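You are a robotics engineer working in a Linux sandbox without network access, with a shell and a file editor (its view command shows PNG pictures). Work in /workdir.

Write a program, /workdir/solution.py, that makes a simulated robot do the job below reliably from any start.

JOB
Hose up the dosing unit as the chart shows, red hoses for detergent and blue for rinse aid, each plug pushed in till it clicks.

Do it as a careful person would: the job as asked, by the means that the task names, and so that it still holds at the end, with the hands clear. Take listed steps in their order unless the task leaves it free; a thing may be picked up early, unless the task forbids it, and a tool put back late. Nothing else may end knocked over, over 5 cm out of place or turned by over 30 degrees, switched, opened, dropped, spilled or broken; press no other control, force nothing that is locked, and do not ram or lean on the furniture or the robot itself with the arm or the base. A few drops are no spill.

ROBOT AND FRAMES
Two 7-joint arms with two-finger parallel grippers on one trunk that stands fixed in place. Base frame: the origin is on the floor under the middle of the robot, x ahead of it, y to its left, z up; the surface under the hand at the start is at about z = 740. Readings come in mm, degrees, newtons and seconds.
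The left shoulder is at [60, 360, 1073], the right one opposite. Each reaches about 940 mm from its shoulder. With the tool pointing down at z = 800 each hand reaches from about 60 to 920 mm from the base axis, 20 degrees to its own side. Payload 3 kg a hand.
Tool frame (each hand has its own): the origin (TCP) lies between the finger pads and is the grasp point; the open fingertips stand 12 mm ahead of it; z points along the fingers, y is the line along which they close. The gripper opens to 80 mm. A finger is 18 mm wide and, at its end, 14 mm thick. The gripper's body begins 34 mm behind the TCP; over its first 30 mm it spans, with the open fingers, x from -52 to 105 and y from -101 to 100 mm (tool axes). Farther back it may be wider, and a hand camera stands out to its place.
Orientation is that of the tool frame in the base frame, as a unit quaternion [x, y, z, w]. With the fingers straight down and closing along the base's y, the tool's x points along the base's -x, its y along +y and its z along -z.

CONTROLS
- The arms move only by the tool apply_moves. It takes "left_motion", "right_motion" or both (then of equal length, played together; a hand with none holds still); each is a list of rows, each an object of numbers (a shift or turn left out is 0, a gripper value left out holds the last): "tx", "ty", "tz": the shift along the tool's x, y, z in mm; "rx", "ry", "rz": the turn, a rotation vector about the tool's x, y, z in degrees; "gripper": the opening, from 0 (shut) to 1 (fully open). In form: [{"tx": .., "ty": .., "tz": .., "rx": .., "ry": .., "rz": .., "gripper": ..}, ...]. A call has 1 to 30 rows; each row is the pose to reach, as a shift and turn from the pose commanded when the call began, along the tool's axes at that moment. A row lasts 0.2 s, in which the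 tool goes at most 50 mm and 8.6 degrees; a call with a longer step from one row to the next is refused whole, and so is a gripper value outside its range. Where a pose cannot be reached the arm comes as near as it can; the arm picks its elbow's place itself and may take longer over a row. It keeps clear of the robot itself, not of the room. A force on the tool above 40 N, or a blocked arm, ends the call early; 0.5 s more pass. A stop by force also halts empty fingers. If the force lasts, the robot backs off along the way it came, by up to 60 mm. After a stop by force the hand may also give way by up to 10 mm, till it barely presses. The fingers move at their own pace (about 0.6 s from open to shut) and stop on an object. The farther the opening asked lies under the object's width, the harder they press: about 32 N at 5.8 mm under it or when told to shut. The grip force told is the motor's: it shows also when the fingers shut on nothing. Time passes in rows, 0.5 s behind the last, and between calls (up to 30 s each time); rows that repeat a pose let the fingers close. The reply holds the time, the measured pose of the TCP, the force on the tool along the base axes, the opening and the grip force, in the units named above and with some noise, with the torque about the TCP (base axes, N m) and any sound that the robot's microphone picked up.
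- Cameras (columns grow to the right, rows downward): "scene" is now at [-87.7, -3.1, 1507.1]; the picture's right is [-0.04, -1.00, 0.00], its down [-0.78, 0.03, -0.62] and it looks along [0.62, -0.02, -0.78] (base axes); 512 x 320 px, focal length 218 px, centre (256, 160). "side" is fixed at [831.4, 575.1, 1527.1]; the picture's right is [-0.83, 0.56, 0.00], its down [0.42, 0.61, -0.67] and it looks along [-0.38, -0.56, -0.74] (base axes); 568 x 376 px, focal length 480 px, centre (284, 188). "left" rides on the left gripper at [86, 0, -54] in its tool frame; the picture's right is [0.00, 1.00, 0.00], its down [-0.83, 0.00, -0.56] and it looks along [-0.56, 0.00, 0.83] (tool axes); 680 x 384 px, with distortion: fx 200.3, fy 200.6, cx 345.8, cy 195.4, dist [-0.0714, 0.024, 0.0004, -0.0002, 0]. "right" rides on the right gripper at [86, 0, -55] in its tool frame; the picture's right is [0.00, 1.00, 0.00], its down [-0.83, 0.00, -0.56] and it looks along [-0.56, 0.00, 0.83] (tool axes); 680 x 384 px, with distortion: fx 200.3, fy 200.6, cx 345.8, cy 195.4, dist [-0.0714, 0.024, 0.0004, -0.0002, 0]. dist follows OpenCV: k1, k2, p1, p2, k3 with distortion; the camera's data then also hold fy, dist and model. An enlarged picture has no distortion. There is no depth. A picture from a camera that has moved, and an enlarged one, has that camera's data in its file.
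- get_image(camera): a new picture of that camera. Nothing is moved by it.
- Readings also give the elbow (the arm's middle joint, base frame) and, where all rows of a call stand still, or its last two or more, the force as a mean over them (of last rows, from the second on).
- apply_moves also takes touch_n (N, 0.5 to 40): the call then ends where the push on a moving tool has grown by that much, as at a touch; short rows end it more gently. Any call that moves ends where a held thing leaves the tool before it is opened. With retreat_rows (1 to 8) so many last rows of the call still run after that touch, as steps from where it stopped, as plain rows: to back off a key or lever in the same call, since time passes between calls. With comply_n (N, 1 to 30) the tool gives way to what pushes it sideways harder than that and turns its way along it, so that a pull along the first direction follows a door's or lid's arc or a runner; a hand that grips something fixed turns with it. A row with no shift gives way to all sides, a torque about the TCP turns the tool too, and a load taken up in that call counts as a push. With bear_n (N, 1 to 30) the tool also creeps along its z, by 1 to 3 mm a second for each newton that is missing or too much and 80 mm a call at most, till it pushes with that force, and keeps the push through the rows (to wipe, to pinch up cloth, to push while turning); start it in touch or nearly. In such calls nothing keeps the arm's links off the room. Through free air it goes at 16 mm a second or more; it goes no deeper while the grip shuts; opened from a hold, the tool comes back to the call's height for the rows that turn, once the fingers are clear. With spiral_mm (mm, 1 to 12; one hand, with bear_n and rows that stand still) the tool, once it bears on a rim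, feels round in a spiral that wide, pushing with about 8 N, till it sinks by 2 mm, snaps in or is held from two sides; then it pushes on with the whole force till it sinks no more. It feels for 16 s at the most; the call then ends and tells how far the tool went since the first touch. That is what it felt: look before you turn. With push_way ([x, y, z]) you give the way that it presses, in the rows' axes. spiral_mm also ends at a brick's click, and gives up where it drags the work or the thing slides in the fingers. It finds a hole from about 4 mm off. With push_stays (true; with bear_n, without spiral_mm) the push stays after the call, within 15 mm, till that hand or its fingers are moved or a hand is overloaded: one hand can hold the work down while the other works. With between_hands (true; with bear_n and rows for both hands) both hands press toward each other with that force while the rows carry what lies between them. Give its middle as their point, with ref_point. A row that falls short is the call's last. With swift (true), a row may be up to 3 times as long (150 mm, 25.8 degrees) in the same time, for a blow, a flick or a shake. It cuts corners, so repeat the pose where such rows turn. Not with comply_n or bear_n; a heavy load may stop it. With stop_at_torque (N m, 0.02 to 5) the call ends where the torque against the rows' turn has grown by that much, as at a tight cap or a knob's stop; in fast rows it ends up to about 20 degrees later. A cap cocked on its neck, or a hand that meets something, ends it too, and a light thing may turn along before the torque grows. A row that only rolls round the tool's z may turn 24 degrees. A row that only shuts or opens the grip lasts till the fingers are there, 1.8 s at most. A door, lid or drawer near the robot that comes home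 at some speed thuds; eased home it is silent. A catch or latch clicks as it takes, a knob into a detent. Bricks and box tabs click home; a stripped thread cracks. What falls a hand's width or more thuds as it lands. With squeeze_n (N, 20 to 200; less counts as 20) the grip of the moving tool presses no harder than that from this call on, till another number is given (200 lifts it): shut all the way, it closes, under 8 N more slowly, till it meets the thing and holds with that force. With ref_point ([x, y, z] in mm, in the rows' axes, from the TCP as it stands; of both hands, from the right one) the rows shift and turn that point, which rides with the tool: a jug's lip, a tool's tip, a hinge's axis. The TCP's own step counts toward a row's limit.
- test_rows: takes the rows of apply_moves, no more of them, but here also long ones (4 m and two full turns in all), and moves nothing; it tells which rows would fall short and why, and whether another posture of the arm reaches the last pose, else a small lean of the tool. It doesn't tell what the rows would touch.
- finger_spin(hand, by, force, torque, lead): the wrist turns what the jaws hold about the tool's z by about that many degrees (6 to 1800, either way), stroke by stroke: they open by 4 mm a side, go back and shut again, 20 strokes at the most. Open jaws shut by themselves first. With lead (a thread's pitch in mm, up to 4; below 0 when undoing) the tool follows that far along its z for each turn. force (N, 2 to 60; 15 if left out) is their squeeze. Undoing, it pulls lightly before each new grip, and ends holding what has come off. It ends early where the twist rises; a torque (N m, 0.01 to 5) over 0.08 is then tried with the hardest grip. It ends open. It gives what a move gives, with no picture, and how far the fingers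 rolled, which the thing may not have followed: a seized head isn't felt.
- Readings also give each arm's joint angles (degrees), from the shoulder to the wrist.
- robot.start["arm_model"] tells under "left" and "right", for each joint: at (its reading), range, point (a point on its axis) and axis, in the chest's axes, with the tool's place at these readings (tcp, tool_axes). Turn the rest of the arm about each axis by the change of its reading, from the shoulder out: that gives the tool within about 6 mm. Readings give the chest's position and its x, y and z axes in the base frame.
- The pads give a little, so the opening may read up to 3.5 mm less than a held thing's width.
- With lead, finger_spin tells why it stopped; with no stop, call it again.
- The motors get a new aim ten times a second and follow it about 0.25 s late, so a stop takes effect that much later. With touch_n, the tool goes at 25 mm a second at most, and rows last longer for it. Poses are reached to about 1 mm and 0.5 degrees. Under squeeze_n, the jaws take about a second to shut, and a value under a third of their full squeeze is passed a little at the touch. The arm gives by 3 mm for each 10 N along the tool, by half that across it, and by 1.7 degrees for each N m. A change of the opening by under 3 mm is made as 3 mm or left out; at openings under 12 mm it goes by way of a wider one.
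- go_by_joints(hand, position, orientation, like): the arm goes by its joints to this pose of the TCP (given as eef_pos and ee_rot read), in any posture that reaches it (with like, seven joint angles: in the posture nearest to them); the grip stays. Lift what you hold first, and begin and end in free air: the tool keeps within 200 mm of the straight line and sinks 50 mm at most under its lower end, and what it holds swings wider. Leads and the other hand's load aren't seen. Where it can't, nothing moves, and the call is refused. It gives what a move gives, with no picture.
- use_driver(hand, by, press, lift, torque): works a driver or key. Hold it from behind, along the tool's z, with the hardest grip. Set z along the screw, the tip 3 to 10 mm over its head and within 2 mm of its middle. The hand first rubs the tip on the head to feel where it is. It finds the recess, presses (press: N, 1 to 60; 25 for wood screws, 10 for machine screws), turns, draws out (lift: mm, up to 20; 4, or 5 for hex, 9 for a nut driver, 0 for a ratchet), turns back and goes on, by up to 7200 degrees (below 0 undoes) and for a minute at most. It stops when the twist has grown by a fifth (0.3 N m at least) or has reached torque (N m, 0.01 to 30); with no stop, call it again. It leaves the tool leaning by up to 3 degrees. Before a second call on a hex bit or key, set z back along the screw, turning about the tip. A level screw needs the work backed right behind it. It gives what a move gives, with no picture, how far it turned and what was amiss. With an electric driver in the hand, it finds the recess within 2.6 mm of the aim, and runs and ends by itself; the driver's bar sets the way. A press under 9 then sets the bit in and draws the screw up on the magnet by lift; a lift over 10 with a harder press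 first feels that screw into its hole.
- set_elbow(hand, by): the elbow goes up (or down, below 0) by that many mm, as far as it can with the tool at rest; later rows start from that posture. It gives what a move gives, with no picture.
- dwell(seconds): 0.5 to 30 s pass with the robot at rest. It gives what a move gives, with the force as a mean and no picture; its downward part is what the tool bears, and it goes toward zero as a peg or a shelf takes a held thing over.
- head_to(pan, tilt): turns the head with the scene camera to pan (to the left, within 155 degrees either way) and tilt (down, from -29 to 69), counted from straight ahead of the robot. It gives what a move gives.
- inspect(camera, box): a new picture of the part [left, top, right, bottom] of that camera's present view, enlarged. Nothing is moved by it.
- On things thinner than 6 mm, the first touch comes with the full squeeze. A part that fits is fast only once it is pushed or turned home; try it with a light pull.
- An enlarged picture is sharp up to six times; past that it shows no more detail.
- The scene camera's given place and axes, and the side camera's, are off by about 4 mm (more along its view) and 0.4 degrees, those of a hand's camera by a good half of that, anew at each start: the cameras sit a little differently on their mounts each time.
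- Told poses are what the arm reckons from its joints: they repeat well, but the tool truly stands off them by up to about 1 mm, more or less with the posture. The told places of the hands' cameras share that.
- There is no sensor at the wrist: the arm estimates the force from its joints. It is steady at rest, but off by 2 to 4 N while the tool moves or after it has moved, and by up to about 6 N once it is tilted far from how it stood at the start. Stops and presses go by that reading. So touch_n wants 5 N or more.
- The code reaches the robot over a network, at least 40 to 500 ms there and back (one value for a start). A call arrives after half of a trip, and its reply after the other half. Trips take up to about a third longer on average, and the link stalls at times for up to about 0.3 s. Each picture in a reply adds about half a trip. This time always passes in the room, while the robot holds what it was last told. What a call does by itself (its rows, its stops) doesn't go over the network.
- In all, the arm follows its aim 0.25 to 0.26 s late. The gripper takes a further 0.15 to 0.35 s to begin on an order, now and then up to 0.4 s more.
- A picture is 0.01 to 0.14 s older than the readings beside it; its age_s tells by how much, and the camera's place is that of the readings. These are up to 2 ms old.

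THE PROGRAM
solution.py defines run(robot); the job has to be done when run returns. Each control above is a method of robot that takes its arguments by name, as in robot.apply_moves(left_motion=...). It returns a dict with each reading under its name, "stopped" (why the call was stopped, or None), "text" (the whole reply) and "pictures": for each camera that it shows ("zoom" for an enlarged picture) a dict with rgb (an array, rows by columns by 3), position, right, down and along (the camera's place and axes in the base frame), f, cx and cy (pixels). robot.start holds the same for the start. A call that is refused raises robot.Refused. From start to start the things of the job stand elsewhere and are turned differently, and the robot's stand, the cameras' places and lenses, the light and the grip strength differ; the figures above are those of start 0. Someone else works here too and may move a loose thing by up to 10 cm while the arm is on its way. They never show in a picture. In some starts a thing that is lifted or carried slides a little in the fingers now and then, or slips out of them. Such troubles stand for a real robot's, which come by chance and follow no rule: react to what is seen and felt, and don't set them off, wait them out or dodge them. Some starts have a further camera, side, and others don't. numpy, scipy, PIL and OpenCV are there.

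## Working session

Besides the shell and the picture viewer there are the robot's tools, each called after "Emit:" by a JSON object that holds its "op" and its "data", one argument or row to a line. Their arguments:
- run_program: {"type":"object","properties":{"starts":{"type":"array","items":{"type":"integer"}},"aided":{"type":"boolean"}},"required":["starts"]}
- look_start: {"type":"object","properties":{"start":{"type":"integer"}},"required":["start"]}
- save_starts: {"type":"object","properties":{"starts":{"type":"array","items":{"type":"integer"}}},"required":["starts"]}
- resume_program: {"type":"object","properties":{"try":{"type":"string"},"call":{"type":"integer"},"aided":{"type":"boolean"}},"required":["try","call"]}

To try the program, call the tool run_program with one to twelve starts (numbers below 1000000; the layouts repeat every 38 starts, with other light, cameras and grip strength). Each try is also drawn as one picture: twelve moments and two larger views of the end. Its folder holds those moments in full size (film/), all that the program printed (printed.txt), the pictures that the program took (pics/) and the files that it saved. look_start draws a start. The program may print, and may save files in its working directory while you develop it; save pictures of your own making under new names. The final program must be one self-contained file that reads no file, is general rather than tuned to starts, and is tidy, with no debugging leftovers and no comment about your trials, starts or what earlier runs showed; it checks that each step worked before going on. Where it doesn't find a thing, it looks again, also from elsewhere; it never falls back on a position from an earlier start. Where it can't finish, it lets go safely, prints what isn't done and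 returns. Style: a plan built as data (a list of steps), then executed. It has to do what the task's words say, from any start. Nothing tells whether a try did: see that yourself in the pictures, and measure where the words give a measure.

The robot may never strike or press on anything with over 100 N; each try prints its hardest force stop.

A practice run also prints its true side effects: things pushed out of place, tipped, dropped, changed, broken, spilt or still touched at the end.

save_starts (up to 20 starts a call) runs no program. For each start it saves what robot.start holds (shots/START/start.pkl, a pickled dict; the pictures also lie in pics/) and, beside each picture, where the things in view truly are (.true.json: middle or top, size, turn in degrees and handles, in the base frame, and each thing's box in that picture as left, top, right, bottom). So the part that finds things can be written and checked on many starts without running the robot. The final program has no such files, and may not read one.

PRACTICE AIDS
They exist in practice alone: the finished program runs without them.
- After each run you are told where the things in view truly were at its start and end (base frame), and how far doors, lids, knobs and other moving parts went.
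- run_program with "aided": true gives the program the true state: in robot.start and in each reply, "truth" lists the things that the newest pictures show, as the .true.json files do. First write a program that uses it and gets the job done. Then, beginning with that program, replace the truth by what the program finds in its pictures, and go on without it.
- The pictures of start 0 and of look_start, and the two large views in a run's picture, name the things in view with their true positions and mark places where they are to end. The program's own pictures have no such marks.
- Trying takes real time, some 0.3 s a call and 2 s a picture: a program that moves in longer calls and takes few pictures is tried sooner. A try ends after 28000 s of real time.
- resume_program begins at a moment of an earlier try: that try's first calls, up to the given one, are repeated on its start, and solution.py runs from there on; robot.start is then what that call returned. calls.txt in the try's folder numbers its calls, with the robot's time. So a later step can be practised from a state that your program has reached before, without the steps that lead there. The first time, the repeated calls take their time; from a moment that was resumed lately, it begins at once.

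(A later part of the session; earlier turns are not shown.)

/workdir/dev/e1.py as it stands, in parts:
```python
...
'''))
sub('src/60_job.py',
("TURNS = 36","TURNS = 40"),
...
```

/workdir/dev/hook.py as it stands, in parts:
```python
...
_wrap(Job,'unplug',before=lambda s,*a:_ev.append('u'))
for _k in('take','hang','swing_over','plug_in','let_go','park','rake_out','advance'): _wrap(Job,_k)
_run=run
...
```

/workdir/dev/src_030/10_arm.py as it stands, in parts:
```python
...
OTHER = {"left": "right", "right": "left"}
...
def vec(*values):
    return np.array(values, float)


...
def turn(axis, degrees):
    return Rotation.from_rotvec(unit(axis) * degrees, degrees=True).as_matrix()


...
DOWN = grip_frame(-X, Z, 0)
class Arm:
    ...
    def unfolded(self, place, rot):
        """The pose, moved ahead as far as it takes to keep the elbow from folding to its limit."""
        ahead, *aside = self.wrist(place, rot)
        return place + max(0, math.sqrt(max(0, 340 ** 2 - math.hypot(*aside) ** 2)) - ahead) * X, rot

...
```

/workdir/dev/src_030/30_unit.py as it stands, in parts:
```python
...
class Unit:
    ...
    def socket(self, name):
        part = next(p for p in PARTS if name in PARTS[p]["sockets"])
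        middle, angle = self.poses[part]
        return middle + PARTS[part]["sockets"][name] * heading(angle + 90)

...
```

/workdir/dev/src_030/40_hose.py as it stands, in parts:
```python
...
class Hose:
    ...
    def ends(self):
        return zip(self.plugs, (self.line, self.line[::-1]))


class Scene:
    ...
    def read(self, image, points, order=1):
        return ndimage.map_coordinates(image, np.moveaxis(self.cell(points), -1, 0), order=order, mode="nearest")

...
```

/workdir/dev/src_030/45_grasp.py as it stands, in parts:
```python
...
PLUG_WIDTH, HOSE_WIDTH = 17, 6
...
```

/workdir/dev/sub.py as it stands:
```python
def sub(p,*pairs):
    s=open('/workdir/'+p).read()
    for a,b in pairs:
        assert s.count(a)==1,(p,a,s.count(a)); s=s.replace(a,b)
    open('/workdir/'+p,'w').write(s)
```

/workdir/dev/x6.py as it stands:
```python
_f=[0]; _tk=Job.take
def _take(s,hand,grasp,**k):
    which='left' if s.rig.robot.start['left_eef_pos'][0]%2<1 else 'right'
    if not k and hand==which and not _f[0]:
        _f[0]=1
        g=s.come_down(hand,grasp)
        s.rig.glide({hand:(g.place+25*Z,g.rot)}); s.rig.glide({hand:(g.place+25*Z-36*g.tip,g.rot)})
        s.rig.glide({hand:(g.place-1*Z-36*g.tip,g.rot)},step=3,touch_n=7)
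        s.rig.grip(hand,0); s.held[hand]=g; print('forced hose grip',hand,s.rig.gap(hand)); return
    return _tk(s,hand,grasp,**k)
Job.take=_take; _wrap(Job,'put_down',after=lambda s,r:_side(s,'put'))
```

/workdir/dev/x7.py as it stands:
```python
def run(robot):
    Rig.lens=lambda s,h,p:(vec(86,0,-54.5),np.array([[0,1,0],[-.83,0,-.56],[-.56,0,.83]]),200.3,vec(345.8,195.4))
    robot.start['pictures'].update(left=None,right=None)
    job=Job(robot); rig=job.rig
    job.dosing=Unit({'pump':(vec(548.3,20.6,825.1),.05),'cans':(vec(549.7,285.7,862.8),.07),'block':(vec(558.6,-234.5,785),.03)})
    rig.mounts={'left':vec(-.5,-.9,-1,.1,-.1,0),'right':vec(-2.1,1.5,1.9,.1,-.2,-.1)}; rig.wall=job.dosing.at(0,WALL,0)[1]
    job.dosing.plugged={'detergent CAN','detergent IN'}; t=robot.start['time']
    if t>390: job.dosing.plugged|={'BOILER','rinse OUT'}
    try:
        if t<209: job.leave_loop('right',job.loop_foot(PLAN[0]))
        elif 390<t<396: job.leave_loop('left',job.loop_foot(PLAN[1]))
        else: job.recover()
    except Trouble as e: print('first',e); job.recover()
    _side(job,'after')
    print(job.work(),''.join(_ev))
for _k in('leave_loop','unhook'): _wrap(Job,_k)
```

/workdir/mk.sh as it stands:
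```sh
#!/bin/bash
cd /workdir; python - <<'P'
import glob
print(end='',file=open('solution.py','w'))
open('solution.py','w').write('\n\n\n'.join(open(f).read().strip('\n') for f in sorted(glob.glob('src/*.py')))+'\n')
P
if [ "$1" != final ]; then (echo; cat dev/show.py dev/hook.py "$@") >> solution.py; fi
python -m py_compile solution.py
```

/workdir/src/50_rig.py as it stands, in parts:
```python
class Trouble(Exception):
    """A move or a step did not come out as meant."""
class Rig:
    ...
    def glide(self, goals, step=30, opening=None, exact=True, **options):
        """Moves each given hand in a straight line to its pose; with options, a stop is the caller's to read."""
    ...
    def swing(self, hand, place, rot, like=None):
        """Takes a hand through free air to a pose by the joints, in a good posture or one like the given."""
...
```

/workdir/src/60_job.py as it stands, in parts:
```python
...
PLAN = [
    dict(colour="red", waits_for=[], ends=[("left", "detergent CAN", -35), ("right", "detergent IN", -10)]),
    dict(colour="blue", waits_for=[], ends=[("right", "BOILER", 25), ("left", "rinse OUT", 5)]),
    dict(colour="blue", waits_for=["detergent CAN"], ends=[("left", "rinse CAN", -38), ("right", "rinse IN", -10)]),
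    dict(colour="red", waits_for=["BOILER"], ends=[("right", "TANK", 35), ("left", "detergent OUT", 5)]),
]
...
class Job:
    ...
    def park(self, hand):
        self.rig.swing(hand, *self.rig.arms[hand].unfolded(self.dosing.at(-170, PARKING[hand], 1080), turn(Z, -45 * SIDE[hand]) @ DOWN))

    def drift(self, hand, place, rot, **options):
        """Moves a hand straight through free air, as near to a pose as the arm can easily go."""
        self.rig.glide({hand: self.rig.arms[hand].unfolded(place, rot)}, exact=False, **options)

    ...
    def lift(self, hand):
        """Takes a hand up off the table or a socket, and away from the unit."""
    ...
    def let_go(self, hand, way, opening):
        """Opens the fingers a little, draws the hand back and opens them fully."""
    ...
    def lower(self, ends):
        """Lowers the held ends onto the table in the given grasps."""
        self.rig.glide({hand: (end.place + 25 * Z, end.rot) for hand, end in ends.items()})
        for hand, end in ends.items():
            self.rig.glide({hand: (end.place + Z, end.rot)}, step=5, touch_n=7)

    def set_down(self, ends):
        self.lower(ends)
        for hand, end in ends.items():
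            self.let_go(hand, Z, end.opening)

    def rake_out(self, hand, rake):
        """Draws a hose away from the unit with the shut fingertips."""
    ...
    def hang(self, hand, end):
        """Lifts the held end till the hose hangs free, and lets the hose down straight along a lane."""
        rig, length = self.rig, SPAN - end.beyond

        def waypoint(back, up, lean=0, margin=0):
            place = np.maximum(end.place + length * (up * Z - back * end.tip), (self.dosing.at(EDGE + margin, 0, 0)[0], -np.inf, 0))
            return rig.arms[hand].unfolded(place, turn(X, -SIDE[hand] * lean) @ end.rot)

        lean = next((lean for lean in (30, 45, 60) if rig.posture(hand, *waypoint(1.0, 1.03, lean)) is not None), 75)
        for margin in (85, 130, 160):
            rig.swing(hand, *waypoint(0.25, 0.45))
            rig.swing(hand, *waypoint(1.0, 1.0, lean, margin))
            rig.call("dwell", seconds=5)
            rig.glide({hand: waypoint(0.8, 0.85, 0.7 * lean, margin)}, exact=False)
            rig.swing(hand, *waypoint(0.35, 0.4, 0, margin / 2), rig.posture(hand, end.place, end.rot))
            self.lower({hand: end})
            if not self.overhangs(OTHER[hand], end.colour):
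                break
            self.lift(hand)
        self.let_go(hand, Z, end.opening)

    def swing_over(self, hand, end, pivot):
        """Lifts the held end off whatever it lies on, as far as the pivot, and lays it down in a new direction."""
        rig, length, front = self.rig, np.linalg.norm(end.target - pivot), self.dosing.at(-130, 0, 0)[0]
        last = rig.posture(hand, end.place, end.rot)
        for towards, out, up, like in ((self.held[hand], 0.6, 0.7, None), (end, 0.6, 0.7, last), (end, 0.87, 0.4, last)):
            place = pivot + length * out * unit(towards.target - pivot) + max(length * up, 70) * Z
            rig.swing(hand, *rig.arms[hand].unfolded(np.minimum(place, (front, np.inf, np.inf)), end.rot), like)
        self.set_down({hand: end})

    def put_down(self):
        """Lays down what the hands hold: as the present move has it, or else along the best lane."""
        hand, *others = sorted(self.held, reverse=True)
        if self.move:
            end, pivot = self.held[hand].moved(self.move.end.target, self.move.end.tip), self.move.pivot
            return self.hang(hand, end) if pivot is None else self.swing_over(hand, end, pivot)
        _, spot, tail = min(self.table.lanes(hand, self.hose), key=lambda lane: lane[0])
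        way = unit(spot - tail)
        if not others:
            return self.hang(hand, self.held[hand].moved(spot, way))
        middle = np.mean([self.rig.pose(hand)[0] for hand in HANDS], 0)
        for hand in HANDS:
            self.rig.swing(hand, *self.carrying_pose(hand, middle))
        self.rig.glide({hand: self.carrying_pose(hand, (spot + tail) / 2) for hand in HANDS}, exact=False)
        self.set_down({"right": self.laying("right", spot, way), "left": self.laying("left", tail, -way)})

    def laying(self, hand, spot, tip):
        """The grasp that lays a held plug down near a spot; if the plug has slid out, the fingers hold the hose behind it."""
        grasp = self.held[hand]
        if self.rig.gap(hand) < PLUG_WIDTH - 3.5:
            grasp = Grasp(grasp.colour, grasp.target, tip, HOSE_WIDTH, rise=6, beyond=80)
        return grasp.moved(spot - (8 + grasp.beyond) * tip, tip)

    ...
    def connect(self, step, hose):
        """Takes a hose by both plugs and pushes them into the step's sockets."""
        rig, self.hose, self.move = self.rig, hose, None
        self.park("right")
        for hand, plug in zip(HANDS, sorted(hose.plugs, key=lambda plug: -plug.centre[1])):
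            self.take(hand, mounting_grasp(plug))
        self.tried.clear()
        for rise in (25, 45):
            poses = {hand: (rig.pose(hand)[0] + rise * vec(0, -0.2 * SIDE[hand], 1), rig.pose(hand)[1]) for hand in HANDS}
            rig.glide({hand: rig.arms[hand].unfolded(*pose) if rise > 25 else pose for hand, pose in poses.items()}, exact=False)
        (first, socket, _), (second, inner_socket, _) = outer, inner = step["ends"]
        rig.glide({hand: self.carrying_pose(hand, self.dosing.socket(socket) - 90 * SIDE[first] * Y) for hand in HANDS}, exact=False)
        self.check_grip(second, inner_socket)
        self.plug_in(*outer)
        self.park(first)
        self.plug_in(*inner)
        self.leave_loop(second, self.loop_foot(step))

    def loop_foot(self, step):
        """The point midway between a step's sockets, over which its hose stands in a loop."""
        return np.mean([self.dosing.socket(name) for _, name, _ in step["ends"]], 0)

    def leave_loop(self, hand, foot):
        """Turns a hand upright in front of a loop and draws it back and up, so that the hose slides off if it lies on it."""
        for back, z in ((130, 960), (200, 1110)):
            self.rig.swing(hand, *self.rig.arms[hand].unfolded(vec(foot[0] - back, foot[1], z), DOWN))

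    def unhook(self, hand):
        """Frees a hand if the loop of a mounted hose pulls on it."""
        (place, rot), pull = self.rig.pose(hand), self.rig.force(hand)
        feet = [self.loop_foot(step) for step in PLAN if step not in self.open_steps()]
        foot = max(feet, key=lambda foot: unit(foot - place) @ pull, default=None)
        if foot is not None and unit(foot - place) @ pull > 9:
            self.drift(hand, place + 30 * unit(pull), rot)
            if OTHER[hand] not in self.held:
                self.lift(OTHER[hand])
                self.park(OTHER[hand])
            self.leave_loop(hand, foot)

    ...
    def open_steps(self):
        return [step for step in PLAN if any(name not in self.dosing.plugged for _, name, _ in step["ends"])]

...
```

```bash
cd /workdir && cut -c1-150 runs/036_start1024/log.txt | head -20; echo; cut -c1-150 runs/037_start1024/log.txt | head -22; python - <<'E'
import cv2,numpy as np,glob
im=cv2.imread('runs/036_start1024/film.png'); f=sorted(glob.glob('runs/036_start1024/film/*'))[-1]; a=cv2.imread(f)
a=cv2.resize(a[20:220,120:440],(1280,800),interpolation=cv2.INTER_CUBIC)
cv2.imwrite('view/a.png',np.vstack([a,im[600:]]))
E
```

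```text
leave_loop right 
  #1 210s go_by r [443.  151.3 938.8] q[ 81  23 -27 114 -13  35  76] g79.9 F[ 0  0 -1]  
  #2 212s go_by r [419.4 177.9 960.3] q[ 42  24  15 103  -7  53  61] g79.9 F[ 0  0 -1]  
  #3 214s go_by r [399.7 176.1 998.2] q[ 42  21  16 101  -3  61  60] g79.9 F[  6   0 -12]  stopped (right hand): the force on the tool passed its limi
recover
  #4 216s dwell  
unhook left
  #5 217s apply l [ 377.9  540.4 1079.4] q[ -6 -35 -20 149 -13  65 -63] g79.9 F[0 0 0]  
unhook right
  #6 218s apply r [411.8 178.2 976.2] q[ 42  23  15 101  -5  57  60] g79.9 F[0 0 0]  
park left
  #7 219s go_by l [ 377.8  540.5 1079.5] q[ -6 -35 -20 149 -13  65 -63] g79.9 F[ 0  0 -1]  
leave_loop right 
  #8 221s go_by r [419.7 178.2 960.5] q[ 42  24  15 103  -7  53  61] g79.9 F[-2  0  0]  
  #9 222s go_by r [400.4 176.6 997.9] q[ 42  21  16 101  -3  60  60] g79.9 F[  5   0 -12]  stopped (right hand): the force on the tool passed its limi

recover
  #1 212s dwell  
unhook left
  #2 214s apply l [ 377.6  539.8 1079.7] q[ -6 -35 -20 149 -13  65 -63] g79.9 F[ 1  0 -1]  
unhook right
  #3 216s apply r [457.8  30.1 922.8] q[ 87  19 -40 123  -5  45  58] g79.9 F[-1 -1 -1]  
park left
  #4 217s go_by l [ 377.2  539.4 1080.1] q[ -6 -35 -20 149 -13  65 -63] g79.9 F[ 1 -1 -1]  
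leave_loop right 
  #5 219s go_by r [438.2 103.6 941.1] q[ 63  18 -11 115  -4  48  61] g79.9 F[-1  0 -1]  
  #6 221s go_by r [419.1 178.4 959.9] q[ 42  24  15 102  -8  54  61] g79.9 F[ 1 -1 -2]  
  #7 223s go_by r [ 349.   178.2 1109.4] q[ 44  10  19 100  -3  70  64] g79.9 F[-1  0 -1]  
  #8 224s apply r [ 349.1  178.3 1109.4] q[ 44  10  19 100  -3  70  64] g79.9 F[-1  0 -1]  
  #9 226s apply l [ 378.1  540.1 1080.4] q[ -6 -35 -20 148 -13  65 -63] g79.9 F[ 1 -1 -2]  
park left
  #10 227s go_by l [ 378.1  540.1 1080.3] q[ -6 -35 -20 148 -13  65 -63] g79.9 F[ 1 -1 -2]  
  #11 228s apply r [ 349.1  178.3 1109.5] q[ 44  10  19 100  -3  70  64] g79.9 F[-1  0 -1]  
park right
  #12 231s go_by r [ 359.2   -9.4 1099.2] q[ 27  -9  21 122   1  78  21] g79.9 F[-1  2 -1]  
  #13 233s go_by r [ 369.3 -194.1 1089.1] q[  6 -31  21 143   5  76 -18] g79.9 F[ 0  1 -1]  
  #14 235s go_by r [ 378.7 -380.2 1080.2] q[-18 -43  12 155   9  68 -57] g79.9 F[0 2 0]  
survey 0
```

View /workdir/view/a.png

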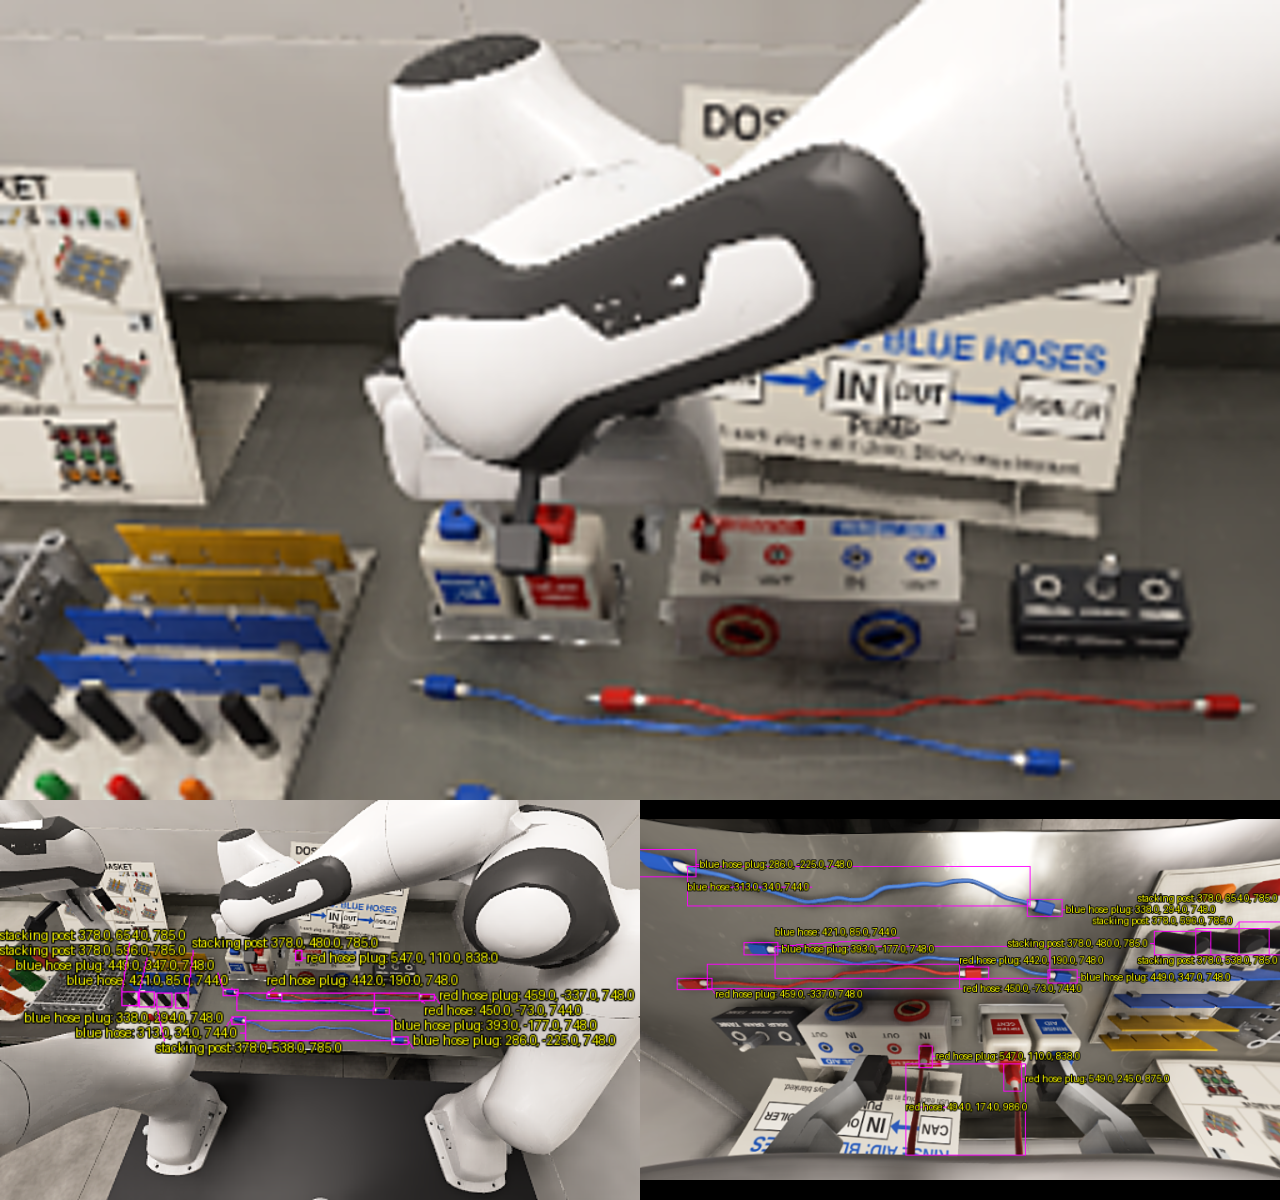

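```bash
cd /workdir && python - <<'E'
exec(open('dev/sub.py').read())
sub('src/60_job.py',
('''        """Turns a hand upright in front of a loop and draws it back and up, so that the hose slides off if it lies on it."""
        for back, z in ((130, 960), (200, 1110)):
            self.rig.swing(hand, *self.rig.arms[hand].unfolded(vec(foot[0] - back, foot[1], z), DOWN))
''','''        """Draws a hand gently back from a loop, leaning so that the hose slides off the back of the hand, or else off a finger."""
        for lean, back, z in ((30, 280, 1000), (-15, 200, 1110)):
            rot = turn(Y, lean) @ DOWN
            self.rig.swing(hand, vec(foot[0] - 130, foot[1], 950), rot)
            if not self.drift(hand, vec(foot[0] - back, foot[1], z), rot, step=8, touch_n=10)["stopped"]:
                return
        raise Trouble("a hand is caught in a mounted hose")
'''),
('''        self.rig.glide({hand: self.rig.arms[hand].unfolded(place, rot)}, exact=False, **options)''','''        return self.rig.glide({hand: self.rig.arms[hand].unfolded(place, rot)}, exact=False, **options)'''))
E
./mk.sh dev/x7.py
```

```text
(no output)
```

Emit:
{"op": "resume_program", "data": {
  "try": "032_start1024",
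  "call": 116
}}

```text
start 1024: the program ran to its end; ended at 751 s after 267 calls; force stops 1, the hardest at 50 N; side effects: none; picture: runs/039_start1024/film.png
truly, at the start (base frame, mm): red hose middle [315.0, -47.0, 746.0]; red hose plug middle [279.0, 214.0, 748.0], turned -74.0 degrees; red hose plug middle [310.0, -307.0, 748.0], turned -136.0 degrees; blue hose middle [317.0, 36.0, 744.0]; blue hose plug middle [341.0, 298.0, 748.0], turned 22.0 degrees; blue hose plug middle [286.0, -224.0, 748.0], turned -67.0 degrees; red hose middle [450.0, -73.0, 744.0]; red hose plug middle [442.0, 190.0, 748.0], turned -41.0 degrees; red hose plug middle [459.0, -337.0, 748.0], turned -66.0 degrees; blue hose middle [421.0, 85.0, 744.0]; blue hose plug middle [449.0, 347.0, 748.0], turned -67.0 degrees; blue hose plug middle [393.0, -177.0, 748.0], turned -87.0 degrees; blanking plug middle [558.0, -235.0, 798.0], turned 90.0 degrees; hose chart middle [782.0, -55.0, 903.0], turned -97.0 degrees; stacking post middle [378.0, 480.0, 785.0], turned 90.0 degrees; stacking post middle [378.0, 538.0, 785.0], turned 90.0 degrees
truly, at the end (base frame, mm): red hose middle [462.0, 146.0, 865.0]; red hose plug middle [550.0, 245.0, 875.0], turned 145.0 degrees; red hose plug middle [548.0, 110.0, 838.0], turned -11.0 degrees; blue hose middle [620.0, -151.0, 921.0]; blue hose plug middle [548.0, -70.0, 838.0], turned -175.0 degrees; blue hose plug middle [558.0, -187.0, 798.0], turned 25.0 degrees; red hose middle [593.0, -126.0, 917.0]; red hose plug middle [548.0, 54.0, 838.0], turned -175.0 degrees; red hose plug middle [558.0, -283.0, 798.0], turned 35.0 degrees; blue hose middle [573.0, 143.0, 959.0]; blue hose plug middle [550.0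, 325.0, 875.0], turned 142.0 degrees; blue hose plug middle [548.0, -14.0, 838.0], turned -9.0 degrees; blanking plug middle [558.0, -235.0, 798.0], turned 90.0 degrees; stacking post middle [378.0, 480.0, 785.0], turned 90.0 degrees; hose chart middle [782.0, -55.0, 903.0], turned -97.0 degrees
Trying anew: stopped (left hand): the force on the tool passed its limit at 50 N (the readings are from after the stop).
True 1H3!H2
```

Emit:
{"op": "resume_program", "data": {
  "try": "032_start1024",
  "call": 117
}}

```text
start 1024: the program ran to its end; ended at 751 s after 269 calls; force stops 1, the hardest at 57 N; side effects: none; picture: runs/040_start1024/film.png
truly, at the start (base frame, mm): red hose middle [315.0, -47.0, 746.0]; red hose plug middle [279.0, 214.0, 748.0], turned -74.0 degrees; red hose plug middle [310.0, -307.0, 748.0], turned -136.0 degrees; blue hose middle [317.0, 36.0, 744.0]; blue hose plug middle [341.0, 298.0, 748.0], turned 22.0 degrees; blue hose plug middle [286.0, -224.0, 748.0], turned -67.0 degrees; red hose middle [450.0, -73.0, 744.0]; red hose plug middle [442.0, 190.0, 748.0], turned -41.0 degrees; red hose plug middle [459.0, -337.0, 748.0], turned -66.0 degrees; blue hose middle [421.0, 85.0, 744.0]; blue hose plug middle [449.0, 347.0, 748.0], turned -67.0 degrees; blue hose plug middle [393.0, -177.0, 748.0], turned -87.0 degrees; blanking plug middle [558.0, -235.0, 798.0], turned 90.0 degrees; hose chart middle [782.0, -55.0, 903.0], turned -97.0 degrees; stacking post middle [378.0, 480.0, 785.0], turned 90.0 degrees; stacking post middle [378.0, 538.0, 785.0], turned 90.0 degrees
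truly, at the end (base frame, mm): red hose middle [566.0, 114.0, 967.0]; red hose plug middle [550.0, 245.0, 875.0], turned 146.0 degrees; red hose plug middle [548.0, 110.0, 838.0], turned -11.0 degrees; blue hose middle [609.0, -153.0, 932.0]; blue hose plug middle [548.0, -70.0, 838.0], turned -175.0 degrees; blue hose plug middle [558.0, -187.0, 798.0], turned 25.0 degrees; red hose middle [584.0, -125.0, 922.0]; red hose plug middle [547.0, 54.0, 838.0], turned -175.0 degrees; red hose plug middle [558.0, -283.0, 798.0], turned 36.0 degrees; blue hose middle [557.0, 143.0, 962.0]; blue hose plug middle [550.0, 325.0, 875.0], turned 142.0 degrees; blue hose plug middle [548.0, -14.0, 838.0], turned -10.0 degrees; blanking plug middle [558.0, -235.0, 798.0], turned 90.0 degrees; stacking post middle [378.0, 480.0, 785.0], turned 90.0 degrees; hose chart middle [782.0, -55.0, 903.0], turned -97.0 degrees
True !1H2H3
```

Emit:
{"op": "resume_program", "data": {
  "try": "032_start1024",
  "call": 225
}}

```text
start 1024: the program ran to its end; ended at 947 s after 267 calls; force stops 1, the hardest at 49 N; side effects: none; picture: runs/041_start1024/film.png
truly, at the start (base frame, mm): red hose middle [315.0, -47.0, 746.0]; red hose plug middle [279.0, 214.0, 748.0], turned -74.0 degrees; red hose plug middle [310.0, -307.0, 748.0], turned -136.0 degrees; blue hose middle [317.0, 36.0, 744.0]; blue hose plug middle [341.0, 298.0, 748.0], turned 22.0 degrees; blue hose plug middle [286.0, -224.0, 748.0], turned -67.0 degrees; red hose middle [450.0, -73.0, 744.0]; red hose plug middle [442.0, 190.0, 748.0], turned -41.0 degrees; red hose plug middle [459.0, -337.0, 748.0], turned -66.0 degrees; blue hose middle [421.0, 85.0, 744.0]; blue hose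 plug middle [449.0, 347.0, 748.0], turned -67.0 degrees; blue hose plug middle [393.0, -177.0, 748.0], turned -87.0 degrees; blanking plug middle [558.0, -235.0, 798.0], turned 90.0 degrees; hose chart middle [782.0, -55.0, 903.0], turned -97.0 degrees; stacking post middle [378.0, 480.0, 785.0], turned 90.0 degrees; stacking post middle [378.0, 538.0, 785.0], turned 90.0 degrees
truly, at the end (base frame, mm): red hose middle [453.0, 151.0, 887.0]; red hose plug middle [550.0, 245.0, 875.0], turned 146.0 degrees; red hose plug middle [548.0, 110.0, 839.0], turned -12.0 degrees; blue hose middle [626.0, -145.0, 915.0]; blue hose plug middle [548.0, -70.0, 838.0], turned -175.0 degrees; blue hose plug middle [558.0, -187.0, 798.0], turned 25.0 degrees; red hose middle [600.0, -120.0, 914.0]; red hose plug middle [548.0, 54.0, 838.0], turned -175.0 degrees; red hose plug middle [558.0, -283.0, 798.0], turned 35.0 degrees; blue hose middle [554.0, 135.0, 893.0]; blue hose plug middle [550.0, 325.0, 875.0], turned 141.0 degrees; blue hose plug middle [548.0, -14.0, 838.0], turned -10.0 degrees; blanking plug middle [558.0, -235.0, 798.0], turned 90.0 degrees; stacking post middle [378.0, 480.0, 785.0], turned 90.0 degrees; hose chart middle [782.0, -55.0, 903.0], turned -97.0 degrees
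True !HHHS23
```

```bash
cd /workdir && for r in 039 041; do cut -c1-150 runs/${r}_start1024/log.txt | head -14; echo; done; grep -B10 -A16 "passed its" runs/039_start1024/log.txt | sed -E 's/array//g; s/ +/ /g' | cut -c1-140; ls runs/039_start1024/*.jpg runs/041_start1024/*.jpg; python - <<'E'
import cv2,numpy as np,glob
a=[cv2.imread(f) for f in sorted(glob.glob('runs/041_start1024/d*top.jpg'))[:6]]
a=[cv2.resize(i,(640,int(640*i.shape[0]/i.shape[1]))) for i in a]
b=[cv2.resize(cv2.imread(sorted(glob.glob('runs/%s_start1024/film/*'%r))[-1])[40:240,150:470],(640,400),interpolation=cv2.INTER_CUBIC) for r in('039','041')]
cv2.imwrite('view/a.png',np.vstack([np.hstack(a[i:i+2]) for i in (0,2,4)]+[np.hstack(b)]))
E
```

```text
leave_loop right 
  #1 210s go_by r [443.1 151.2 934. ] q[ 72  24 -18 109  -7  44  74] g79.9 F[ 0  1 -1]  
  #2 212s go_by r [418.3 178.7 949.6] q[34 37 20 84 10 78 49] g79.9 F[0 0 0]  
  #3 220s apply r [ 270.2  176.8 1001.3] q[ 36  19  26 106  19  71  54] g79.9 F[-2  0 -1] ['touch_n'] 
survey 0
  #5 222s go_by r [ 364.6  -16.4 1041. ] q[ 23  -1  19 122  14  79  33] g79.9 F[-1  1  0]  
  #6 225s go_by r [ 458.1 -208.8 1080.5] q[ -4 -13  21 129   9  78  12] g79.9 F[-1  1 -1]  
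  #7 227s go_by l [ 418.1  370.4 1080.1] q[  4 -27  -5 142  -2  75 -23] g79.9 F[0 0 0]  
  #8 229s go_by l [ 457.9  200.  1079.8] q[ 13 -12   6 128   6  78  17] g79.9 F[ 0 -1  0]  
   hoses [('red', 0, [[-89.0, -357.0, 270], [-106.0, 169.0, 92]]), ('blue', 0, [[-211.0, 273.0, 78], [-262.0, -244.0, 264]]), ('blue', 0, [[-154.0, -1
advance
connect {'colour': 'blue', 'waits_for': [], 'ends': [('right', 'BOILER', 25), ('left', 'rinse OUT', 5)]} 
park right
  #11 237s go_by r [ 418.5 -294.1 1080.5] q[ -9 -28  17 143   9  73 -21] g79.9 F[0 0 0]  

recover
  #1 403s dwell  
unhook left
  #2 404s apply l [443.4 282.6 997.2] q[ 43 -18 -33 145  -5  61  -7] g79.9 F[ 1  0 -1]  
park right
  #3 405s go_by r [ 379.  -379.9 1080.1] q[-16 -43  11 155   8  67 -56] g79.9 F[0 0 0]  
leave_loop left 
  #4 408s go_by l [419.2 177.7 949.6] q[ 22   1   0 133  11  73  15] g79.9 F[0 1 0]  
  #5 411s apply l [380.6 177.7 963.8] q[ 23  -5   0 139  12  73  17] g79.9 F[2 1 0] ['touch_n'] stopped in row 7 (left hand): the force on the tool ch
  #6 413s go_by l [400.3 177.3 956.5] q[ 20 -13   7 150   2  50  25] g79.9 F[ 0  0 -1]  
  #7 414s go_by l [419.9 178.3 950. ] q[ 16 -18  12 162  -9  21  36] g79.9 F[ 0  0 -1]  
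  #8 422s apply l [ 349.3  177.7 1110.7] q[ 25 -48  10 157   0  57  32] g79.9 F[ 0 -1 -2] ['touch_n'] 
  #9 424s apply l [ 349.2  177.6 1110.3] q[ 25 -48  10 157   0  57  32] g79.9 F[-1 -1 -2]  
unhook right

 #150 518s apply l [540.2 54.5 866.5] q[100 47 -54 139 29 -13 38] g16.2 F[-3 -2 0] 
 #151 522s apply l [538.8 53.5 849.1] q[ 98 50 -51 138 30 -16 40] g16.2 F[-4 -3 0] ['bear_n'] stopped in row 3 (left hand): it sank and bear
let_go left 25
 #152 524s apply l [538.7 53.5 849.2] q[ 98 50 -51 138 30 -16 40] g25.2 F[-1 -3 0] 
 #153 526s apply l [517.5 51.9 868.9] q[105 48 -55 142 32 -14 39] g25.2 F[-1 -2 -2] 
 #154 527s apply l [464. 47.3 916.8] q[126 46 -69 149 37 -6 38] g25.2 F[-1 -2 0] 
 #155 529s apply l [464.1 46.9 916.8] q[126 46 -69 149 37 -6 38] g79.9 F[-1 -2 0] 
leave_loop left 
 #156 532s go_by l [450.7 -6.6 928.1] q[ 96 10 -52 137 25 24 41] g79.9 F[ 1 1 -2] 
 #157 534s go_by l [445.6 -49. 933.6] q[ 59 14 -15 120 18 49 39] g79.9 F[ 18 25 -11] 
 #158 535s go_by l [450. -50.4 924.6] q[ 53 17 -9 117 16 54 38] g79.9 F[12 14 -7] stopped (left hand): the force on the tool passed its limi
recover
 #159 537s dwell 
unhook left
 #160 538s apply l [461.7 -36.1 918.9] q[ 51 18 -10 117 17 53 36] g79.9 F[0 0 0] 
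park right
 #161 539s go_by r [ 378.8 -379.3 1079.8] q[-18 -44 13 155 9 67 -57] g79.6 F[0 0 0] 
leave_loop left 
 #162 542s go_by l [419. 178.4 950.2] q[ 17 1 4 133 11 73 16] g79.9 F[0 1 0] 
 #163 549s apply l [ 269.5 177.7 1000.8] q[ 20 -27 10 154 18 80 20] g79.9 F[0 1 0] ['touch_n'] 
 #164 550s apply l [ 269.7 177.9 1000.7] q[ 20 -27 10 154 18 80 20] g79.9 F[0 1 0] 
unhook right
 #165 552s apply r [ 378.8 -379.4 1079.8] q[-18 -44 13 155 9 67 -57] g79.6 F[0 0 0] 
 #166 553s apply l [ 269.7 177.9 1000.7] q[ 20 -27 10 154 18 80 20] g79.9 F[0 1 0] 
park left
 #167 555s go_by l [ 323.6 359.1 1040.8] q[ 4 -36 -7 155 1 82 -21] g79.9 F[0 0 0] 
 #168 557s go_by l [ 377.6 540.5 1080.1] q[ -5 -35 -22 148 -14 65 -62] g79.9 F[ 0 -1 0] 
runs/039_start1024/d01_after.jpg
runs/039_start1024/d02_top.jpg
runs/039_start1024/d03_top.jpg
runs/039_start1024/d04_top.jpg
runs/039_start1024/d05_top.jpg
runs/039_start1024/d06_top.jpg
runs/039_start1024/d07_top.jpg
runs/041_start1024/d01_after.jpg
runs/041_start1024/d02_top.jpg
runs/041_start1024/d03_top.jpg
runs/041_start1024/d04_top.jpg
runs/041_start1024/d05_top.jpg
runs/041_start1024/d06_top.jpg
runs/041_start1024/d07_top.jpg
runs/041_start1024/d08_top.jpg
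```

View /workdir/view/a.png

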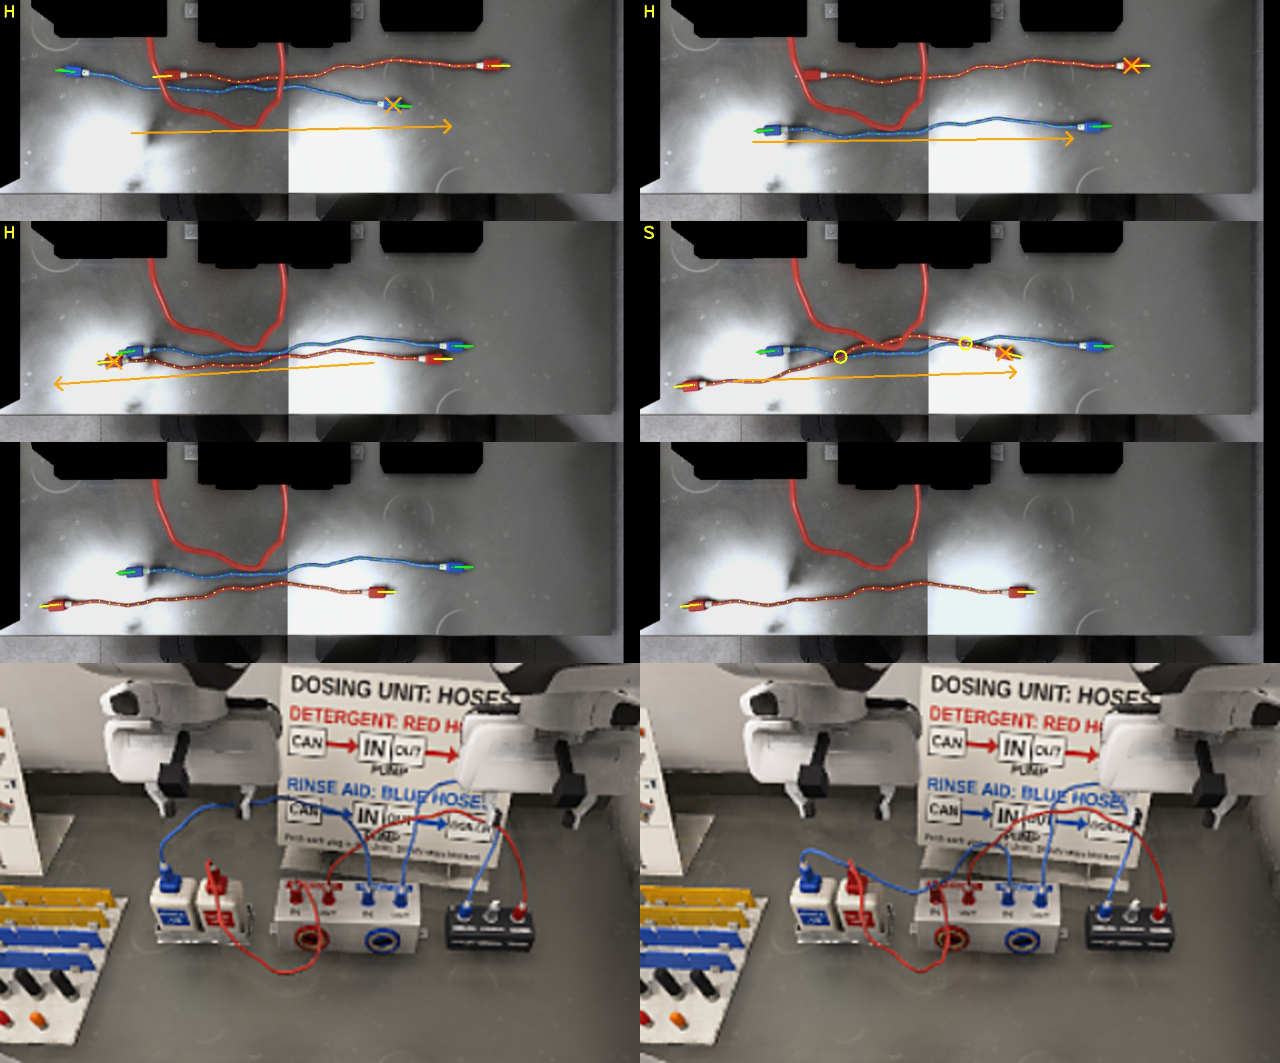

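```bash
cd /workdir && python - <<'E'
exec(open('dev/sub.py').read())
sub('src/60_job.py',
('''        self.leave_loop(second, self.loop_foot(step))

    def loop_foot(self, step):
        """The point midway between a step's sockets, over which its hose stands in a loop."""
        return np.mean([self.dosing.socket(name) for _, name, _ in step["ends"]], 0)
''','''        self.leave_loop(second, self.dosing.socket(inner_socket))
'''),
('''        """Draws a hand gently back from a loop, leaning so that the hose slides off the back of the hand, or else off a finger."""
''','''        """Draws a hand gently back from the foot of a mounted hose, leaning so that its loop slides off the palm, or else a finger."""
'''),
('''        feet = [self.loop_foot(step) for step in PLAN if step not in self.open_steps()]
''','''        feet = [np.mean([self.dosing.socket(end[1]) for end in step["ends"]], 0) for step in PLAN if step not in self.open_steps()]
'''),
('''    def set_down(self, ends):
        self.lower(ends)
        for hand, end in ends.items():
            self.let_go(hand, Z, end.opening)

''',''),
('''        self.set_down({hand: end})
''','''        self.lower({hand: end})
        self.let_go(hand, Z, end.opening)
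'''),
('''        self.set_down({"right": self.laying("right", spot, way), "left": self.laying("left", tail, -way)})
''','''        ends = {"right": self.laying("right", spot, way), "left": self.laying("left", tail, -way)}
        self.lower(ends)
        slid = [hand for hand, end in ends.items() if end.width == HOSE_WIDTH]
        for hand in slid or ends:
            self.let_go(hand, Z, ends[hand].opening)
        # A hose that has slid may also have rolled in the fingers; it untwists as it hangs from the other hand.
        if self.held:
            self.park(slid[0])
            self.lift(OTHER[slid[0]])
            self.put_down()
'''))
sub('dev/hook.py',("'rake_out','advance')","'rake_out','advance','leave_loop')"))
E
./mk.sh dev/x6.py
```

```text
(no output)
```

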